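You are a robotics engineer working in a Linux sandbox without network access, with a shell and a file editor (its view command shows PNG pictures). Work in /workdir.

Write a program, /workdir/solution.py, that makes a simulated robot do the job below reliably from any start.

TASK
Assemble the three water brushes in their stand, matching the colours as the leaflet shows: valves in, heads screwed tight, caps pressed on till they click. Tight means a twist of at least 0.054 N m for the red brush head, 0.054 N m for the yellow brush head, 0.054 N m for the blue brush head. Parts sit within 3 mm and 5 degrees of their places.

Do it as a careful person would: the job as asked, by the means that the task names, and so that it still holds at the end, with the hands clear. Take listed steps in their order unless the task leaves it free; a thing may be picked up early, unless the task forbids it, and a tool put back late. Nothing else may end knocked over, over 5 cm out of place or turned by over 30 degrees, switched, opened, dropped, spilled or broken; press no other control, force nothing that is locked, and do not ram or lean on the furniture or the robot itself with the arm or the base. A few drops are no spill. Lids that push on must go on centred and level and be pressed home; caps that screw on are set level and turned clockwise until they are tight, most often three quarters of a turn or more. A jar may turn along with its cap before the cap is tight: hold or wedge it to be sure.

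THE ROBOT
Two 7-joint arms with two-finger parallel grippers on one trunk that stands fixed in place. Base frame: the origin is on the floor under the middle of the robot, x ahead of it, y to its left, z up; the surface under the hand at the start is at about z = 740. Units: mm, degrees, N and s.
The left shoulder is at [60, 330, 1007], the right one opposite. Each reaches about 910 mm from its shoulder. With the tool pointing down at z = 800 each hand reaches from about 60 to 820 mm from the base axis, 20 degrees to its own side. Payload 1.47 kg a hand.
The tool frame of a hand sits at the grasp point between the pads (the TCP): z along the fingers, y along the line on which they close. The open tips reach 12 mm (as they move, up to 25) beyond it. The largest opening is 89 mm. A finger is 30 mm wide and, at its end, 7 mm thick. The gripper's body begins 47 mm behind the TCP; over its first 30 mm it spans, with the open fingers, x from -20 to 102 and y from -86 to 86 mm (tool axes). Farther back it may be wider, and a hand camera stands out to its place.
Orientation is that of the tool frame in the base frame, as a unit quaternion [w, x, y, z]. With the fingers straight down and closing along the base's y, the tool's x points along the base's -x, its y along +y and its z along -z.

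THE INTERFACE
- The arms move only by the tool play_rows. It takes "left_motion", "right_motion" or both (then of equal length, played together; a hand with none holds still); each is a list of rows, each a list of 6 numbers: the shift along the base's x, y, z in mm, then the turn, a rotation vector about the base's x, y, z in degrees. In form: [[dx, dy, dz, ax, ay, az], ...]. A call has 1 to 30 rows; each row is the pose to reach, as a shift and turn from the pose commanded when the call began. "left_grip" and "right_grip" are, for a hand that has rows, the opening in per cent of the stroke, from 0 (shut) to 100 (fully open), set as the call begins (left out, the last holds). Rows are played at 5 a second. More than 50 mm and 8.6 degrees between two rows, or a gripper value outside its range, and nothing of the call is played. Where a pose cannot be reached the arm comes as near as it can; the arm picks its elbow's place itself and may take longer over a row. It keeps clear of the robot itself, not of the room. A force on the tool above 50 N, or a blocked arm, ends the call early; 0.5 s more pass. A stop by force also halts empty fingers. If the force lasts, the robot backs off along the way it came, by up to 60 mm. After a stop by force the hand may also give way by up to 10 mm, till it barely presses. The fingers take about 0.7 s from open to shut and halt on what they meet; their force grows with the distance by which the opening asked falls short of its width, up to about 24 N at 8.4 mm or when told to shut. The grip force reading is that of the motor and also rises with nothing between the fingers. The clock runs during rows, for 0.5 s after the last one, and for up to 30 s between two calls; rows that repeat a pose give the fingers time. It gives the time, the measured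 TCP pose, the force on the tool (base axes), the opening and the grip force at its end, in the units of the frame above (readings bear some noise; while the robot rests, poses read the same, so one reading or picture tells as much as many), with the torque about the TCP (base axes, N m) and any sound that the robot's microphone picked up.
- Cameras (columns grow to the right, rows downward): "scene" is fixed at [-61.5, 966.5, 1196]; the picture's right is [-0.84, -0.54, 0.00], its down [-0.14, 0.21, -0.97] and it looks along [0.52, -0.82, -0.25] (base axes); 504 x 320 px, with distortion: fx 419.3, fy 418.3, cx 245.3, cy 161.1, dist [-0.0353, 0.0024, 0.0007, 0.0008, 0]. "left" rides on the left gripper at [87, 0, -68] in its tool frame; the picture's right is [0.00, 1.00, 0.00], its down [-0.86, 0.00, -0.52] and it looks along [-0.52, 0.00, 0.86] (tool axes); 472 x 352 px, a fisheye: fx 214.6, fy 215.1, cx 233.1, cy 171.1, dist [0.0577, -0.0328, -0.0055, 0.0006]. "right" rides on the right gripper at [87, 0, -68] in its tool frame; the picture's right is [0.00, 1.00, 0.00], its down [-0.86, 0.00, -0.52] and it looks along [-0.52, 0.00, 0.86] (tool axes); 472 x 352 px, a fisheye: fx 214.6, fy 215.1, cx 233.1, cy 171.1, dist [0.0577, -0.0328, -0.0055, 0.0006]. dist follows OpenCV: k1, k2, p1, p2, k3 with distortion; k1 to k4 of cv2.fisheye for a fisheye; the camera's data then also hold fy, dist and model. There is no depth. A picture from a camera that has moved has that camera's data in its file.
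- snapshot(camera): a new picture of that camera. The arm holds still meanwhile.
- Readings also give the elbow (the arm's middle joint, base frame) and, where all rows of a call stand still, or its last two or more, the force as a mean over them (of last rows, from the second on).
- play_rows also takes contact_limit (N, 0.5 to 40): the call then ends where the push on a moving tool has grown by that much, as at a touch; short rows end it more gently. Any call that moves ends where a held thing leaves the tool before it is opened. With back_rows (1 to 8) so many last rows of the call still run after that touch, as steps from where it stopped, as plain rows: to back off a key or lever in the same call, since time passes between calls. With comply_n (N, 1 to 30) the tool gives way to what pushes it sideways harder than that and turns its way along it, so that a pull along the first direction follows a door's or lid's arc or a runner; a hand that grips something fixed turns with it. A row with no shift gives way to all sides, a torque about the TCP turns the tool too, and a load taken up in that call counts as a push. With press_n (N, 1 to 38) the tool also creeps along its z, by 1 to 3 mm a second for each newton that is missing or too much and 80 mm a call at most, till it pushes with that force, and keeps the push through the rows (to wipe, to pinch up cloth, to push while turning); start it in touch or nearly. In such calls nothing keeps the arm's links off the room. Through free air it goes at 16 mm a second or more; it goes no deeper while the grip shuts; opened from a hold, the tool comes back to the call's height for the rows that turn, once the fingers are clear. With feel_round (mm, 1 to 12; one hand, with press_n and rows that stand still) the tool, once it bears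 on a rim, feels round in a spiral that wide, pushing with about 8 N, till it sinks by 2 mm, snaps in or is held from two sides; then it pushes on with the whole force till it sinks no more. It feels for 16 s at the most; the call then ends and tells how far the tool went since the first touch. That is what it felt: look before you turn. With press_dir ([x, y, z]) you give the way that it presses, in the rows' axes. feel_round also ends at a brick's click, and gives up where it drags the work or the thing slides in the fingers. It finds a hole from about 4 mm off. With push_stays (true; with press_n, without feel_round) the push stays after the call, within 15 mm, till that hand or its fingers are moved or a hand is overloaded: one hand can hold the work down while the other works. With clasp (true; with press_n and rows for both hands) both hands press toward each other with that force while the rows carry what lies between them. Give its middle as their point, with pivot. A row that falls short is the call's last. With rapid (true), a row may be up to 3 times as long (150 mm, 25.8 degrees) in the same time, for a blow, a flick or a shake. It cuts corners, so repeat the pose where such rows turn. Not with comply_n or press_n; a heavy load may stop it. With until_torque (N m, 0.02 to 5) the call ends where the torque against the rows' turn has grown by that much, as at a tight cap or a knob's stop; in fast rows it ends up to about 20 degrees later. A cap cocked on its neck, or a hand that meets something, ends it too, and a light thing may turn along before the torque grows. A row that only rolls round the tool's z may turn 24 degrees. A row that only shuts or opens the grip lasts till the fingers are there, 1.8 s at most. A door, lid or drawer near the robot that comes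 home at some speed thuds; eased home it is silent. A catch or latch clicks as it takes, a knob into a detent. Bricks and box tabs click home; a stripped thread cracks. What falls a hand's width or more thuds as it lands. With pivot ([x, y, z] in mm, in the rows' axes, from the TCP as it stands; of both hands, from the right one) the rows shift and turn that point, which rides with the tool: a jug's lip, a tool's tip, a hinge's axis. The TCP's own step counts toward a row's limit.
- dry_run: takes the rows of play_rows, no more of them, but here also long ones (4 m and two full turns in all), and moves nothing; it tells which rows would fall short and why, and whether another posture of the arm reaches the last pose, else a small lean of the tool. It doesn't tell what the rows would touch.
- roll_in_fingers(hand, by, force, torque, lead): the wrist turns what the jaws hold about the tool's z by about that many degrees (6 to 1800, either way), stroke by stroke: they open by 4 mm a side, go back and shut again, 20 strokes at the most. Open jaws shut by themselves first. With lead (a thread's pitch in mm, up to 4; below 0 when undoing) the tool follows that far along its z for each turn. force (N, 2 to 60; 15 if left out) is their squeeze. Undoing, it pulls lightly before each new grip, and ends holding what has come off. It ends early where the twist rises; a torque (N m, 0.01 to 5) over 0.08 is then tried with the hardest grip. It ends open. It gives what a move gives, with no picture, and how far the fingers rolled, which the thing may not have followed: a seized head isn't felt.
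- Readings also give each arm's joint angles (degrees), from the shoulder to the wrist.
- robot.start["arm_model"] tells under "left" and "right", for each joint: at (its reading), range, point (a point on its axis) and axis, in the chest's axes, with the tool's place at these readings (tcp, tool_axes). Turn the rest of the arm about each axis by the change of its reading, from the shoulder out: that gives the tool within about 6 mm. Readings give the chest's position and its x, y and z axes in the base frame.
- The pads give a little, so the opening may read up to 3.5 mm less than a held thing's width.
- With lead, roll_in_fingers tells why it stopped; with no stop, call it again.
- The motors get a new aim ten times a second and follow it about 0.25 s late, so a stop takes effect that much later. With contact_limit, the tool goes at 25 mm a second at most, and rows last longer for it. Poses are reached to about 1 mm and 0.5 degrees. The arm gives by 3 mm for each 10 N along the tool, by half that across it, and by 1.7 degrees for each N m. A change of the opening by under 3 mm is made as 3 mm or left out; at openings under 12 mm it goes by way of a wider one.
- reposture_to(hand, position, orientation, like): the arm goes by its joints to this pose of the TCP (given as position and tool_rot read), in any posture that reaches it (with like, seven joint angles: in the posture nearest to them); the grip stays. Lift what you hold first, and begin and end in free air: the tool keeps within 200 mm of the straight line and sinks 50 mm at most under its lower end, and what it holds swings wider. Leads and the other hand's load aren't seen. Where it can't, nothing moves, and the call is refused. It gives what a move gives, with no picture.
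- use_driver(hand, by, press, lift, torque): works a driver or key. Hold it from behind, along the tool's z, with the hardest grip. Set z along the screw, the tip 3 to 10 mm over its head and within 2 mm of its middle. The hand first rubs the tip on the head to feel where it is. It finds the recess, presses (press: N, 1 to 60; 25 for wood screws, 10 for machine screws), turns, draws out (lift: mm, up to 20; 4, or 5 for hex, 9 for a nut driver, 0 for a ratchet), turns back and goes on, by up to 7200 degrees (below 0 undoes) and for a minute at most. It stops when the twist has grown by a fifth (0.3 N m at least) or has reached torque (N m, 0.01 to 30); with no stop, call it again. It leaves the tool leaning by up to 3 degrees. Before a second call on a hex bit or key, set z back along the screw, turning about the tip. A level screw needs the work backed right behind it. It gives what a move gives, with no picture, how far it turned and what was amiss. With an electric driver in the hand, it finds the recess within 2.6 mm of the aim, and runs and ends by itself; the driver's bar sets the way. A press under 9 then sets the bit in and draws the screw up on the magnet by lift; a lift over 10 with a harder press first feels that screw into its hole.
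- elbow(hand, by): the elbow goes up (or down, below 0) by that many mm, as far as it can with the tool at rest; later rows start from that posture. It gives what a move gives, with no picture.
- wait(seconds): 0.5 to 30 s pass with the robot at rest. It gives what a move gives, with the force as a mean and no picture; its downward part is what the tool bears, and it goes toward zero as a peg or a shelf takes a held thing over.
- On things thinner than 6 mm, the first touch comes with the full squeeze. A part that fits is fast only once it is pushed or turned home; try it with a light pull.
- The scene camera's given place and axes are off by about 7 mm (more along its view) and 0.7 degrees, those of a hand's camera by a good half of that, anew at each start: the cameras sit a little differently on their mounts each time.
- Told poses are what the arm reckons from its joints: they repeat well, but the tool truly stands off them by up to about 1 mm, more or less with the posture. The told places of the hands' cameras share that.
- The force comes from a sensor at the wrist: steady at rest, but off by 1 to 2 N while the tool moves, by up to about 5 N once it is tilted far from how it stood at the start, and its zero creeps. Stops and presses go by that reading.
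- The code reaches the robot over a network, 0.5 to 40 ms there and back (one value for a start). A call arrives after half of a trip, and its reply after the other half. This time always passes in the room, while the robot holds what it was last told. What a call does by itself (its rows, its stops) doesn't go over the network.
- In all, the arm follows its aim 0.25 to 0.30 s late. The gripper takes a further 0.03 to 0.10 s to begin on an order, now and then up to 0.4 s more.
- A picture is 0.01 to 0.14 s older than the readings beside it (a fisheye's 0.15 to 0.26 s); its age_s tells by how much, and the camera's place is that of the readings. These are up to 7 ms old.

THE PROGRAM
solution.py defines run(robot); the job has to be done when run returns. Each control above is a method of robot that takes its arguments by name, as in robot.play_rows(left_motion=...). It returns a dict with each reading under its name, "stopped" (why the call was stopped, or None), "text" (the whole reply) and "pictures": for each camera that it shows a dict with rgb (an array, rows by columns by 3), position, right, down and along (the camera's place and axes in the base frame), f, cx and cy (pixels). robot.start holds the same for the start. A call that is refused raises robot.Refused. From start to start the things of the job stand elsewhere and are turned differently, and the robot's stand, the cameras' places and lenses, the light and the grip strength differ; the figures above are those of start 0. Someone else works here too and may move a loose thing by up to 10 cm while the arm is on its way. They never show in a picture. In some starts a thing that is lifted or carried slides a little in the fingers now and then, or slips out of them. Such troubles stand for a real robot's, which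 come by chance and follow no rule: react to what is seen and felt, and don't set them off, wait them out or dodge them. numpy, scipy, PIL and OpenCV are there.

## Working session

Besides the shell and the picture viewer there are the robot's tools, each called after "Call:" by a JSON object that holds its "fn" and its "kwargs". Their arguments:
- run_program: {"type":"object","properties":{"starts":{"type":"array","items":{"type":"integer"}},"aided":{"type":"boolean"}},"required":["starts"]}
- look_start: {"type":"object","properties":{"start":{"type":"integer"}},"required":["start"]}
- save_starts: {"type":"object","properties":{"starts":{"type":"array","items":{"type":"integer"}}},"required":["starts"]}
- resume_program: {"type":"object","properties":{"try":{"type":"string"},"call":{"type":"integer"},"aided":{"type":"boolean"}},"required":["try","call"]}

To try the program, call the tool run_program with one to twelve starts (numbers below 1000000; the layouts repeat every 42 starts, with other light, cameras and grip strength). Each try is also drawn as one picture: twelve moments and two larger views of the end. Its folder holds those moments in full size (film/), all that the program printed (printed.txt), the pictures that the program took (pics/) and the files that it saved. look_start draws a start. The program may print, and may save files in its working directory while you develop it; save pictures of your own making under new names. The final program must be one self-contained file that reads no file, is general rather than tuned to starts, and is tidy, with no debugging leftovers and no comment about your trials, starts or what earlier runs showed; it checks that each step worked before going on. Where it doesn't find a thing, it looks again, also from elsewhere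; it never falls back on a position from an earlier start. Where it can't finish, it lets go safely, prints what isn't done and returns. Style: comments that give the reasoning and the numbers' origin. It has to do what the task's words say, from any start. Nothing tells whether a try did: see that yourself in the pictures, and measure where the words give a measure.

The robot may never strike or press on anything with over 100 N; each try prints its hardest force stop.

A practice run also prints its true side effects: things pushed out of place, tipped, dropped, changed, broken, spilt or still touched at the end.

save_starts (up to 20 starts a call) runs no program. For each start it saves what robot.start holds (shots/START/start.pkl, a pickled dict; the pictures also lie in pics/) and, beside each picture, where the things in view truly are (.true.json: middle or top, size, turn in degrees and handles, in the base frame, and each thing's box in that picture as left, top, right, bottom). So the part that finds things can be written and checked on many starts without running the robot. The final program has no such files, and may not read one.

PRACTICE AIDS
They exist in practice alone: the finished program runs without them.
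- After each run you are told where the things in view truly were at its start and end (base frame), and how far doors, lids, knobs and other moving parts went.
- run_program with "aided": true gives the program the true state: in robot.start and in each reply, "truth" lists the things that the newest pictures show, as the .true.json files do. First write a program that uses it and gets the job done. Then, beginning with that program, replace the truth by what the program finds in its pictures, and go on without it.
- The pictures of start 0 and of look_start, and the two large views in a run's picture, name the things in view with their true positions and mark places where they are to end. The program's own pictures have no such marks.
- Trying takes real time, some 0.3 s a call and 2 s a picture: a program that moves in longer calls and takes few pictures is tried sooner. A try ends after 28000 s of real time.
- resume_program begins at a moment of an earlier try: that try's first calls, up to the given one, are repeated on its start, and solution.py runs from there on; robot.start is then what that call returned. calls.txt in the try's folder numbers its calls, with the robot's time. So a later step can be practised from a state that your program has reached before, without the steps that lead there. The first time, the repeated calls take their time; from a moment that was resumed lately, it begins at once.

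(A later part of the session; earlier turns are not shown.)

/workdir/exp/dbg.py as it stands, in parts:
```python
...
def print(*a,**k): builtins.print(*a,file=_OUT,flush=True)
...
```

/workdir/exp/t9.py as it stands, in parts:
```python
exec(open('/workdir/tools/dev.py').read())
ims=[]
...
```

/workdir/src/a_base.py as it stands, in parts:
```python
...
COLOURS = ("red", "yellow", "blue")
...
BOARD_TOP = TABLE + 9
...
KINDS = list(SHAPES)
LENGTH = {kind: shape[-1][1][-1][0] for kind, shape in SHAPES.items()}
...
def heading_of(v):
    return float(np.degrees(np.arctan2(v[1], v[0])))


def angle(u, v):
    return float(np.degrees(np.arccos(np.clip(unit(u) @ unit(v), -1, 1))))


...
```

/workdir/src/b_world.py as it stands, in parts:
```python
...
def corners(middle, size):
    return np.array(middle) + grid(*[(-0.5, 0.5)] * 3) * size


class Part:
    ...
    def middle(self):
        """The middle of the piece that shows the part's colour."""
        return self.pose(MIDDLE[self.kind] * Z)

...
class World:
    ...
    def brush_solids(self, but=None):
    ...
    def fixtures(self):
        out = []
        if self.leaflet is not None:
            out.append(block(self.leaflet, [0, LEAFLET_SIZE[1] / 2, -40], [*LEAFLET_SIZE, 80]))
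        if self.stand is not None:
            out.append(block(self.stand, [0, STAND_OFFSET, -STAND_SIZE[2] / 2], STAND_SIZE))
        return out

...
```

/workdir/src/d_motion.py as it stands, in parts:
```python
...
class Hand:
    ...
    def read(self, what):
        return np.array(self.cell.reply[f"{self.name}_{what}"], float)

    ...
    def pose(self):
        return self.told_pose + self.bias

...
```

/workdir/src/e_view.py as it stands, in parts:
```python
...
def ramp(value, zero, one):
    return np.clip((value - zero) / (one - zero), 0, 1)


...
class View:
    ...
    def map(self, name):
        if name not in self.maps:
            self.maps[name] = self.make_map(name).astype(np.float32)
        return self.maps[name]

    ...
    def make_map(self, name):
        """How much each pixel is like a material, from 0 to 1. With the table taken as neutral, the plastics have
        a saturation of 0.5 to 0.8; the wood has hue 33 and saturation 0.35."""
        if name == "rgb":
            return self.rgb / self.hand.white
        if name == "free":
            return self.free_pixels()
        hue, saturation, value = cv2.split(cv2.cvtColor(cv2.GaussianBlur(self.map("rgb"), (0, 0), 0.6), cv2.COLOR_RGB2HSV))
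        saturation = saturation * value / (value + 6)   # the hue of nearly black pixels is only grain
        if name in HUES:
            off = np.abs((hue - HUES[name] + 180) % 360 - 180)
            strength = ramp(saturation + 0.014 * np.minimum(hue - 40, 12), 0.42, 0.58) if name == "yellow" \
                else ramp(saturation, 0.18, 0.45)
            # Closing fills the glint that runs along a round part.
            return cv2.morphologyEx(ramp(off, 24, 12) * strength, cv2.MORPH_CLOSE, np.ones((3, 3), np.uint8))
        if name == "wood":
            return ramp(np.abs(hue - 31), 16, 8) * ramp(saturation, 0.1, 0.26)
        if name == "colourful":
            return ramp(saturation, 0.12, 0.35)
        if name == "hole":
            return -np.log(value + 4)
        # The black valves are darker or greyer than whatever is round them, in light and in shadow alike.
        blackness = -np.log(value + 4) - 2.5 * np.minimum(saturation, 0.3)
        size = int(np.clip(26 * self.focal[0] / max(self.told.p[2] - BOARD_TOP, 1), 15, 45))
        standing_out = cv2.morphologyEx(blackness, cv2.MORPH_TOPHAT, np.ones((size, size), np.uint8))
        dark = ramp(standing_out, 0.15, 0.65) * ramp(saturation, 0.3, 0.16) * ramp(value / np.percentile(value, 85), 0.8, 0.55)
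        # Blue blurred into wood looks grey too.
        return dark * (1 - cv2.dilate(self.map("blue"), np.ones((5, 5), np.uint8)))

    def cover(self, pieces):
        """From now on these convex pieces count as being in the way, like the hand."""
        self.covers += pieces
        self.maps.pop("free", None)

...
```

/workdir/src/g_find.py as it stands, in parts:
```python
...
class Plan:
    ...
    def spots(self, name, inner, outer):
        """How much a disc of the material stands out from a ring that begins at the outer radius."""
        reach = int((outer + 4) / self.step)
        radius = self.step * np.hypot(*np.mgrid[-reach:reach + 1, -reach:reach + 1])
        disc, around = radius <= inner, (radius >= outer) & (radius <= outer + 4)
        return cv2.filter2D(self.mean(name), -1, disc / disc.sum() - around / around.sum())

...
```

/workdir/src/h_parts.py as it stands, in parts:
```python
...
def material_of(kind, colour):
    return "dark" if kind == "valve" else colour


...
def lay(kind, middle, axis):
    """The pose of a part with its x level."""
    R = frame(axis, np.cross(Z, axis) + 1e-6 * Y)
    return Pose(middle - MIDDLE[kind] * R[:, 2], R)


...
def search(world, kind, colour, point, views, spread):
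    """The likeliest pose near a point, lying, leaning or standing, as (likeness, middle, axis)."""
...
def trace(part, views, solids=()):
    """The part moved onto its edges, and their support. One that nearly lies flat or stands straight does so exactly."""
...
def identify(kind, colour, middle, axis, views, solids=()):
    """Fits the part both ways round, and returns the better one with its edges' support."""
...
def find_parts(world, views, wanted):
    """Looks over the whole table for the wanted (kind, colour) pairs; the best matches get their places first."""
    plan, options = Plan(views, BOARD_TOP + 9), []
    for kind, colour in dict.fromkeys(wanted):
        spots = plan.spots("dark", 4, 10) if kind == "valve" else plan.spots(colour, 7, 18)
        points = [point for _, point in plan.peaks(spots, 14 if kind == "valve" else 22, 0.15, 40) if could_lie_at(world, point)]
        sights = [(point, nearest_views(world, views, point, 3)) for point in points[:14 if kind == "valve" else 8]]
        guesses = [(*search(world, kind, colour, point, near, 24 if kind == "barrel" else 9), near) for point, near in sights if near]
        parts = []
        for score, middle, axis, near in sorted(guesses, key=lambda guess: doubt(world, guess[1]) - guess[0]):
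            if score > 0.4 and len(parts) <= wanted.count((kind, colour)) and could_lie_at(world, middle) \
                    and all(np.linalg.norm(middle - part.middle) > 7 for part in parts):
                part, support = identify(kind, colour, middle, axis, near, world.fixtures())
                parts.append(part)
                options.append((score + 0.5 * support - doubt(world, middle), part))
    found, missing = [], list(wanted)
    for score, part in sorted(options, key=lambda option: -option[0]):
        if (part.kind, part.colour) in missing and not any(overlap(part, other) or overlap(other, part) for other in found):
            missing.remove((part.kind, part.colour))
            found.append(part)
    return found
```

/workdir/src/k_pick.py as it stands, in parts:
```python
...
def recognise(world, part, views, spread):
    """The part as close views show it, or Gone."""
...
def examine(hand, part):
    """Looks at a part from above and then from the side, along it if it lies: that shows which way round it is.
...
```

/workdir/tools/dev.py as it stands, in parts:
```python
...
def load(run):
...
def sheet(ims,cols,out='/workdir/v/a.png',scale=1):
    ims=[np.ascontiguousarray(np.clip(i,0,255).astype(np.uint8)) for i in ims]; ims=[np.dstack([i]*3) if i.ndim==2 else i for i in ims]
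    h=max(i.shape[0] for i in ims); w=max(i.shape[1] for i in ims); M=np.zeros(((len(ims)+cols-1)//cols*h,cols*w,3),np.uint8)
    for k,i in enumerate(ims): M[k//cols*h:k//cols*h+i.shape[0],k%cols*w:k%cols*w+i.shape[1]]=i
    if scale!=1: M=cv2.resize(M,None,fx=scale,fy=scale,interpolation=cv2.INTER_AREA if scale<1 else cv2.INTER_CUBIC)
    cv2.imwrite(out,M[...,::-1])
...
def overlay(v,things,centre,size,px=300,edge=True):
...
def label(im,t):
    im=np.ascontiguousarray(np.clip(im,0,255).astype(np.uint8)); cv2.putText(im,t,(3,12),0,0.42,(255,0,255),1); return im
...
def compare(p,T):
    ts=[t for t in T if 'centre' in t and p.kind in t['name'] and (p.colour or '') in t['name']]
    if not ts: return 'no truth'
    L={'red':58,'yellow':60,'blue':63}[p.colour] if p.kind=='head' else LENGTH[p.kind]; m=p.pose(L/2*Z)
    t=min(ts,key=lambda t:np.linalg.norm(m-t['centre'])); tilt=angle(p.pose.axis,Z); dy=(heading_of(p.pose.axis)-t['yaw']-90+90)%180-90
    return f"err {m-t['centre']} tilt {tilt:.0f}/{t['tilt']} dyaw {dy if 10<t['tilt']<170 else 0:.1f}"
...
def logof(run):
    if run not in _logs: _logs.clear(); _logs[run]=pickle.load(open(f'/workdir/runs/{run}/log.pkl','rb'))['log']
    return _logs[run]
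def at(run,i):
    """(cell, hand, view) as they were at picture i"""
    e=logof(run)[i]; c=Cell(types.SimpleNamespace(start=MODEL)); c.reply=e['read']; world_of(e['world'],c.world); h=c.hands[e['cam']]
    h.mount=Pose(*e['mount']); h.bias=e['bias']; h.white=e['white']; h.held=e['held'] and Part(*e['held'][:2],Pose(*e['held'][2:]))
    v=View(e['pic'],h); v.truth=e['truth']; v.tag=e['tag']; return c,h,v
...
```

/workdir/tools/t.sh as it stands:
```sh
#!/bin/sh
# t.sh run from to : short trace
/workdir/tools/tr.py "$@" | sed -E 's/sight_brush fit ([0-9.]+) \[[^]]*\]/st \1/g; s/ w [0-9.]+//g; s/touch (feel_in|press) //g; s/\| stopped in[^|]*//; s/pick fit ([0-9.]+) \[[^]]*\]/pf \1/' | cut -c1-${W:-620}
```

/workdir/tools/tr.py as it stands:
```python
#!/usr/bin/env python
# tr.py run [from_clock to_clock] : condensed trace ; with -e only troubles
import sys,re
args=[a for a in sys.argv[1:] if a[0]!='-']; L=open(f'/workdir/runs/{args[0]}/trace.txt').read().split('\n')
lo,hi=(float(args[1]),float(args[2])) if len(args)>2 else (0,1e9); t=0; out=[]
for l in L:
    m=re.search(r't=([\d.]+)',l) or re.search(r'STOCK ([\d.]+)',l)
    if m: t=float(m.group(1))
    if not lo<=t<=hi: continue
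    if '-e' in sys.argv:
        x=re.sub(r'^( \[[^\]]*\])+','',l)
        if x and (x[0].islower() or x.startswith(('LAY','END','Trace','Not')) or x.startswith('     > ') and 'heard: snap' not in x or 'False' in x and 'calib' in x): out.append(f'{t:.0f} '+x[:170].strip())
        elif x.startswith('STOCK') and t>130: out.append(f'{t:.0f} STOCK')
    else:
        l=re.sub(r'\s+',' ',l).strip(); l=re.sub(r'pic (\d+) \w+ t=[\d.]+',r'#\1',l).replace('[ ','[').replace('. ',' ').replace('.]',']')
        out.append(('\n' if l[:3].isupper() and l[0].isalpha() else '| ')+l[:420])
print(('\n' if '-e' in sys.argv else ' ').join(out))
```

View /workdir/v/a.png

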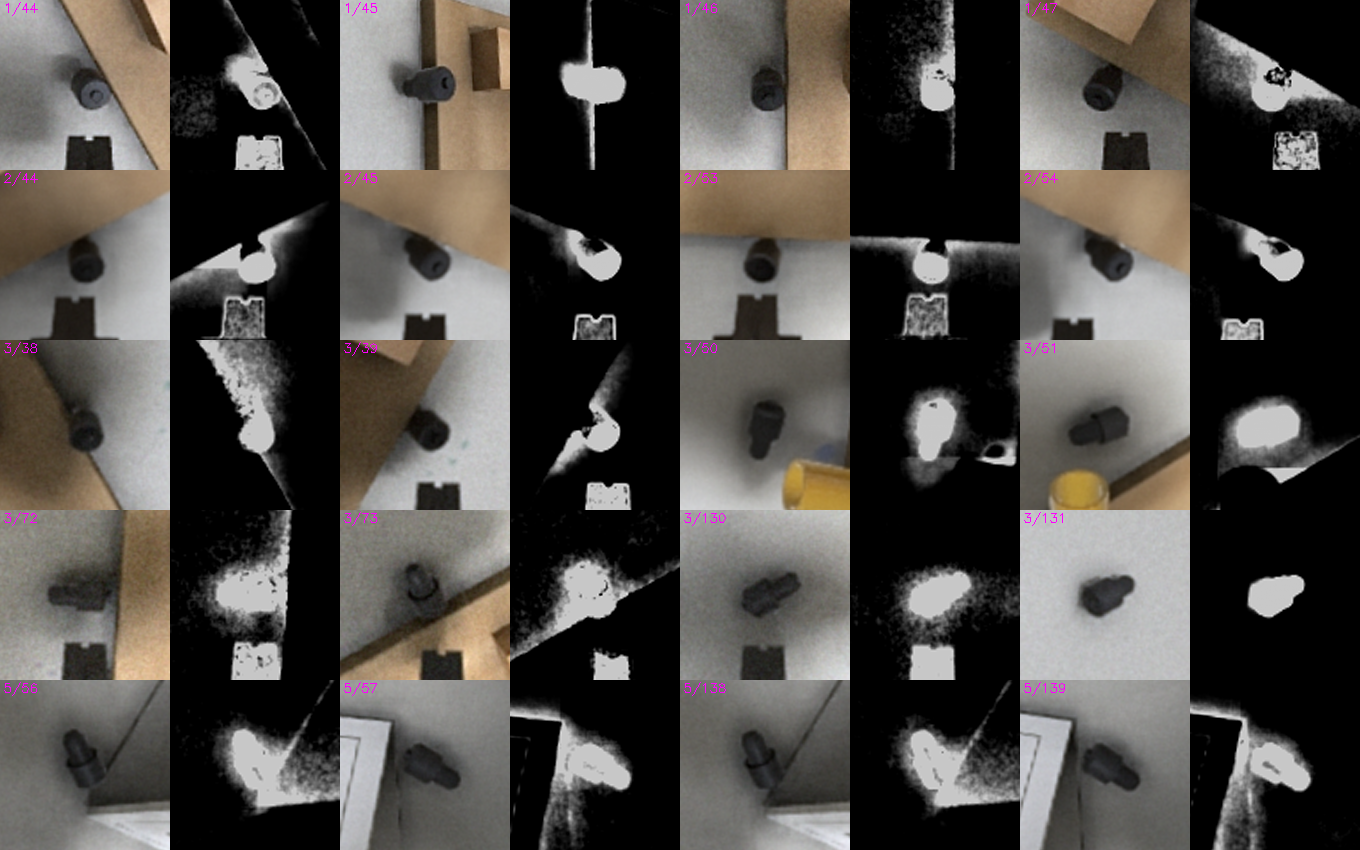

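```bash
cd /workdir && export OMP_NUM_THREADS=1 && cat > tools/cases.py <<'E'
# collects examine view pairs into v/cases.pkl : (run,i,kind,colour,prior pose,[entries])
exec(open('/workdir/tools/dev.py').read())
import os,re
out=pickle.load(open('v/cases.pkl','rb')) if os.path.exists('v/cases.pkl') else []
done={c['run'] for c in out}
for d in sorted(glob.glob('runs/0[2-9]*_start*')):
    run=d[5:]
    if run in done or not os.path.exists(d+'/log.pkl') or not os.path.exists(d+'/trace.txt'): continue
    L=logof(run); txt=open(d+'/trace.txt').read()
    for m in re.finditer(r'EXAMINE (?:(\w+) )?(valve|head|cap|barrel) \w+ t=[\d.]+ \[([^\]]*)\]\n((?:  pic \d+ examine.*\n)+)',txt):
        idx=[int(x) for x in re.findall(r'pic (\d+)',m.group(4))]; p=np.array(m.group(3).split(),float)
        out.append(dict(run=run,i=idx[0],kind=m.group(2),colour=m.group(1),p=p,es=[L[i] for i in idx]))
pickle.dump(out,open('v/cases.pkl','wb')); print(len(out))
E
python tools/cases.py
python - <<'E'
s=open('/workdir/tools/dev.py').read()
s=s.replace('''    e=logof(run)[i]; c=Cell''','''    e=logof(run)[i] if isinstance(run,str) else run; c=Cell''')
open('/workdir/tools/dev.py','w').write(s)
E
cat > exp/v1.py <<'E'
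exec(open('/workdir/tools/dev.py').read())
kinds=sys.argv[1].split(','); ims=[]; n=bad=0; sups=[]
for cs in pickle.load(open('v/cases.pkl','rb')):
    if cs['kind'] not in kinds or not all(a in cs['run'] for a in sys.argv[2:]): continue
    V=[at(e,0) for e in cs['es']]; w=V[0][0].world; V=[v for _,_,v in V]
    part=min([p for p in w.loose if p.kind==cs['kind']],key=lambda p:np.linalg.norm(p.middle-cs['p']))
    ts=[t for v in V for t in v.truth or [] if 'centre' in t and cs['kind'] in t['name'] and (cs['colour'] or '') in t['name'] and np.linalg.norm(t['centre']-cs['p'])<(45 if cs['kind']=='head' else 20)]
    tag=f"{cs['run'][1:3]}/{cs['run'][9:]}/{cs['i']}"; res='gone'; seen=None; sc=[]
    try:
        sc.append(search(w,part.kind,part.colour,part.middle,V[:1],12)[0])
        m,a=recognise(w,part,V[:1],12); part.pose=lay(part.kind,m,a)
        sc.append(search(w,part.kind,part.colour,part.middle,V,6)[0])
        seen,sup=identify(part.kind,part.colour,*recognise(w,part,V,6),V,w.fixtures()); res=f'sup {sup:.2f} '+(compare(seen,ts) if ts else '')
    except Gone: pass
    ok=False
    if ts and seen is not None:
        L={'red':58,'yellow':60,'blue':63}[seen.colour] if seen.kind=='head' else LENGTH[seen.kind]; t=min(ts,key=lambda t:np.linalg.norm(seen.pose(L/2*Z)-t['centre']))
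        tilt=angle(seen.pose.axis,Z); dy=(heading_of(seen.pose.axis)-t['yaw'])%180-90
        ok=sup>=0.4 and np.linalg.norm(seen.pose(L/2*Z)-t['centre'])<(3.2 if seen.kind=='barrel' else 2.2) and abs(tilt-t['tilt'])<10 and (abs(dy)<8 or not 20<tilt<160); sups.append(sup)
    if not ts: ok=seen is None or sup<0.4; res='NOTHING '+res
    n+=1; bad+=not ok
    if not ok or not ts: print(tag,part,cs['p'],np.round(sc,2),res,'' if ok else 'BAD')
    if not ok or 'ALL' in os.environ and ts and ts[0]['tilt']>20:
        for v in V: ims.append(label(overlay(v,[seen] if seen else [],cs['p'],45 if cs['kind']=='valve' else 110,150),tag))
print(n,'bad',bad,'support',np.percentile(sups,[0,10,50]))
if ims: sheet(ims[:72],8)
E
sed -i '1a import os' exp/v1.py; time python exp/v1.py valve
```

```text
100
20/1/44 valve [697. 387. 753.] [0.82 0.71] sup 0.47 err [ 0.56 -0.85 -3.18] tilt 141/0 dyaw 0.0 BAD
20/1/46 valve [699. 388. 746.] [0.72 0.69] sup 0.37 err [-2.89  2.29 -1.86] tilt 90/0 dyaw 0.0 BAD
20/1/76 valve [697. 387. 753.] [0.76 0.73] sup 0.52 err [-3.86 -2.3   2.02] tilt 46/0 dyaw 0.0 BAD
20/2/44 valve [537. 220. 747.] [0.75 0.68] sup 0.46 err [-0.55 -3.52  2.15] tilt 44/0 dyaw 0.0 BAD
20/2/53 valve [537. 220. 746.] [0.74 0.62] sup 0.39 err [-1.82 -4.81  1.83] tilt 130/0 dyaw 0.0 BAD
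20/2/69 valve [ 481. -502.  747.] [0.7  0.51] NOTHING sup 0.22  
20/3/38 valve [680. 125. 754.] [0.63 0.65] sup 0.52 err [-4.33  1.31  2.12] tilt 52/0 dyaw 0.0 BAD
20/3/50 valve [697. -95. 746.] [0.63 0.62] sup 0.28 err [ 2.26  1.66 -1.98] tilt 90/90 dyaw -41.1 BAD
20/3/72 valve [682. 342. 746.] [0.6  0.59] sup 0.35 err [0.38 0.02 0.74] tilt 90/90 dyaw -11.8 BAD
20/3/80 valve [ 483. -504.  751.] [0.05] NOTHING gone 
20/3/95 valve [682. 342. 746.] [0.63 0.65] sup 0.37 err [ 0.83 -2.81 -2.4 ] tilt 90/90 dyaw -24.5 BAD
20/3/111 valve [ 633. -341.  748.] [0.74 0.67] NOTHING sup 0.34  
20/3/130 valve [420. 200. 746.] [0.62 0.83] sup 0.31 err [-7.94  2.54  2.23] tilt 0/90 dyaw 71.1 BAD
20/4/64 valve [ 482. -452.  751.] [-0.07] NOTHING gone 
20/5/56 valve [853. 198. 747.] [0.61 0.67] sup 0.37 err [-2.25  2.9   0.16] tilt 90/90 dyaw -25.7 BAD
20/5/72 valve [638. -73. 748.] [0.73 0.68] NOTHING sup 0.24  
20/5/88 valve [673. -74. 751.] [0.81 0.4 ] NOTHING gone 
20/5/106 valve [853. 199. 746.] [0.77 0.85] sup 0.84 err [ 1.79  1.86 -2.11] tilt 90/90 dyaw -0.8 BAD
20/5/122 valve [ 530. -450.  752.] [0.78 0.37] NOTHING gone 
20/5/138 valve [854. 198. 746.] [0.59 0.68] sup 0.42 err [-2.64  3.14  0.37] tilt 90/90 dyaw -27.6 BAD
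20/5/140 valve [850. 202. 746.] [0.59 0.8 ] sup 0.46 err [-3.73 -3.15  5.03] tilt 90/90 dyaw -16.5 BAD
20/5/157 valve [853. 198. 746.] [0.61 0.68] sup 0.41 err [-2.07  2.67  0.31] tilt 90/90 dyaw -22.5 BAD
45 bad 15 support [0.28 0.37 0.67]
real	0m25.256s
user	0m24.937s
sys	0m0.407s
```

```bash
cd /workdir && export OMP_NUM_THREADS=1 && python - <<'E'
def sub(f,a,b,n=1):
    s=open(f).read(); assert a in s,(f,a); open(f,'w').write(s.replace(a,b) if n==0 else s.replace(a,b,n))
s=open('src/e_view.py').read()
a=s.index('        if name == "hole":'); b=s.index('    def cover(')
s=s[:a]+'''        if name == "dark":   # not bounded, so that it still tells black from the deep shadow at its foot
            return -1.5 * np.log(value + 4) - 1.5 * np.minimum(saturation, 0.3)
        # The black valves are darker or greyer than whatever is round them, in light and in shadow alike.
        blackness = -np.log(value + 4) - 2.5 * np.minimum(saturation, 0.3)
        size = int(np.clip(26 * self.focal[0] / max(self.told.p[2] - BOARD_TOP, 1), 15, 45))
        standing_out = cv2.morphologyEx(blackness, cv2.MORPH_TOPHAT, np.ones((size, size), np.uint8))
        blackest = cv2.dilate(cv2.blur(standing_out * self.map("free"), (3, 3)), np.ones((size // 2, size // 2), np.uint8))
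        black = ramp(standing_out - np.clip(blackest - 0.8, 0, 0.6), 0.15, 0.65) * ramp(saturation, 0.3, 0.16) \\
            * ramp(value / np.percentile(value, 85), 0.8, 0.55)
        # Blue blurred into wood looks grey too.
        return black * (1 - cv2.dilate(self.map("blue"), np.ones((5, 5), np.uint8)))

'''+s[b:]
open('src/e_view.py','w').write(s)
sub('src/h_parts.py','return "dark" if kind == "valve" else colour','return "black" if kind == "valve" else colour')
sub('src/h_parts.py','plan.spots("dark", 4, 10)','plan.spots("black", 4, 10)')
sub('src/l_put.py','"hole")','"dark")')
E
time python exp/v1.py valve
```

```text
20/2/69 valve [ 481. -502.  747.] [0.4] NOTHING gone 
20/3/80 valve [ 483. -504.  751.] [0.05] NOTHING gone 
20/3/111 valve [ 633. -341.  748.] [0.61 0.52] NOTHING sup 0.35  
20/4/64 valve [ 482. -452.  751.] [-0.07] NOTHING gone 
20/5/72 valve [638. -73. 748.] [0.69 0.61] NOTHING sup 0.36  
20/5/88 valve [673. -74. 751.] [0.72 0.39] NOTHING gone 
20/5/122 valve [ 530. -450.  752.] [0.78 0.28] NOTHING gone 
45 bad 0 support [0.72 0.83 0.94]
real	0m25.371s
user	0m24.663s
sys	0m0.754s
```

```bash
cd /workdir && export OMP_NUM_THREADS=1 && cat > exp/s1.py <<'E'
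# survey-level finding on logged runs: every group of survey pictures that led to a STOCK line
exec(open('/workdir/tools/dev.py').read())
import re
kinds=sys.argv[1].split(','); tot=miss=false_=0
for d in sorted(glob.glob('runs/0[2-9]*_start*')):
    run=d[5:]
    if not all(a in run for a in sys.argv[2:]): continue
    L=logof(run); txt=open(d+'/trace.txt').read(); last=-1; seen=set()
    for m in re.finditer(r'pic (\d+) \w+ t=[\d.]+\n(?:   calib.*\n)?STOCK',txt):
        i=int(m.group(1)); idx=[]
        for k in range(i,-1,-1):
            if L[k]['tag']=='survey': idx.append(k)
            elif L[k]['tag']!='calib': break
            if k<i and re.search(rf'pic {k} \w+ t=[\d.]+\nSTOCK',txt): idx.pop(); break
        if i+1>=len(L): continue
        nxt=L[i+1]; c,h,_=at(nxt,0); w=c.world
        key=(str(w.built),len(idx))
        if key in seen: continue
        seen.add(key); V=[]
        for k in idx[::-1]:
            e=dict(L[k]); ref=[x for x in L if x['cam']==e['cam']][-1]; e.update(mount=ref['mount'],bias=ref['bias'],white=ref['white']); V.append(at(e,0)[2])
        for v in V: v.cover([s.pose(corners(np.zeros(3),2*s.half)) for s in w.brush_solids()])
        w.mistaken=[]
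        wanted=[(k,None if k=='valve' else col) for k in kinds for col in COLOURS if k not in w.built[col]]
        if not wanted: continue
        allw=[(k,None if k=='valve' else col) for k in KINDS for col in COLOURS if k not in w.built[col]]
        found=[p for p in find_parts(w,V,allw if 'F' in os.environ else wanted) if p.kind in kinds]
        T={(t['name'],tuple(t['centre'])):t for v in V for t in v.truth or [] if 'centre' in t and t['centre'][2]<790 and any(k in t['name'].split()[-1] for k in kinds)}.values()
        isit=lambda p,t:p.kind in t['name'] and (p.colour or '') in t['name'] and np.linalg.norm(p.middle-t['centre'])<(24 if p.kind=='head' else 9)
        M=[(t['name'],t['centre'],t['tilt']) for t in T if not any(isit(p,t) for p in found)]; F=[f'{p} {p.middle.round()}' for p in found if not any(isit(p,t) for t in T)]
        tot+=len(T); miss+=len(M); false_+=len(F)
        if M or F: print(run,i,len(V),'missed',M,'false',F)
print(tot,'missed',miss,'false',false_)
E
sed -i '2a import os' exp/s1.py; time python exp/s1.py valve
```

```text
020_start3 13 6 missed [('flow valve', [615.0, 138.0, 760.0], 0)] false ['valve [ 633. -341.  750.]']
020_start3 49 6 missed [('flow valve', [695.0, -95.0, 746.0], 90)] false ['valve [ 633. -340.  749.]']
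020_start3 65 14 missed [('flow valve', [682.0, 344.0, 746.0], 90)] false ['valve [ 634. -338.  749.]']
020_start3 94 14 missed [('flow valve', [682.0, 344.0, 746.0], 90)] false ['valve [ 484. -501.  757.]']
020_start4 36 14 missed [('flow valve', [608.0, 253.0, 760.0], 0)] false ['valve [625.   7. 753.]']
020_start5 71 14 missed [('flow valve', [854.0, 200.0, 746.0], 90)] false ['valve [847. 194. 757.]']
36 missed 6 false 6
real	0m40.904s
user	0m40.214s
sys	0m0.985s
```

```bash
cd /workdir && export OMP_NUM_THREADS=1 && python exp/v1.py head,cap,barrel; python exp/s1.py head start1; W=300 tools/t.sh 020_start1 1060 1160 | cut -c1-300
```

```text
20/1/128 red head [ 576. -234.  759.] [0.23] gone BAD
20/4/95 yellow cap [ 534. -160.  757.] [0.99 0.93] sup 0.70 err [ 1.48  0.92 -0.21] tilt 105/115 dyaw -84.4 BAD
55 bad 2 support [0.52 0.7  0.85]
10 missed 0 false 0
| [100 0.02] [100 0.02] [100 0.01] [100 0.02] [100 0.02] [100! 0.00] [-82 0.01] [-79 0.01] [-76 0.08] [-73 0.10] [-70 0.11] [-67 0.15]EXAMINE red head right t=1062.0 [576 -234 759] | #128 | the red head isn't where it was | #129 | #130 | #131 | #132 | #133 | #134 
STOCK 1094.3 stand [535 83 776] boards 2 clutter 19 ['red cap [679 -341 750]', 'blue head [752 -206 750]', 'blue cap [640 -197 759]', 'yellow cap [612 -159 759]'] 
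EXAMINE blue head right t=1094.3 [752 -206 750] | #135 | #136 | examined blue head [751.7 -206.8 749.9] [-0.04 1 0 ] err [0.1 -0.5 0.9] tilt 90/90 
PICK blue head right t=1107.5 pitch 90 side 1 tip [-2.25 12 ] open 29.0 merit 1.00 tilt 12 | #137 | pf 0.81 | picked 
PUT blue head blue t=1122.0 | #138 | held 0.52 [-0 -0.2 -0.15] 1.6 err [-0 -0.9 0.2] tilt 2/0 | st 1.00 | brush 0.86 [591.3 90.7 850 ] | #139 | held 0.57 [-0 0.1 -0.25] 0.9 err [0.2 -1.2 -0.6] tilt 1/1 | st 1.00 | brush 0.78 [591.4 90.9 849.9] | home [594.5 68.5 857.3] | lim 3 at [594.5 69.2 857.1] 
SCREW blue t=1141.6 | #140 | st 1.00 | brush 0.70 [590.6 90.5 850 ] | over right [590.8 91.3 872.6] [('valve', [591.0, 90.0, 851.0], 0), ('barrel', [591.0, 91.0, 799.0], 0), ('head', [591.0, 91.0, 876.0], 0)] | [100 0.02] [100 0.02] [100 0.02] [100 0.01] [100 0.02] [100! 0.00] [-81 0.01] [-78 0.01] 
```

```bash
cd /workdir && export OMP_NUM_THREADS=1 && cat > /tmp/a.py <<'E'
exec(open('/workdir/tools/dev.py').read())
ims=[]
for run,ks,p in [('020_start1',(7,8,9,128,132,133,134),(575,-238,770)),('020_start4',(95,96),(533,-164,759)),('020_start3',(0,1,2,7,8),(615,138,760))]:
  for k in ks:
    c,h,v=at(run,k); p=np.array(p,float); ims.append(label(overlay(v,[],p,120,190),f'{run[9:]}/{k}'))
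    if k==128: print([t for t in v.truth if 'red brush head' in t['name']])
sheet(ims,7)
E
python /tmp/a.py
```

```text
[{'name': 'red brush head', 'centre': [577.0, -238.0, 778.0], 'size': [20.0, 20.0, 58.0], 'yaw': 35.0, 'tilt': 0, 'foot_top_z': [749.0, 806.0]}]
```

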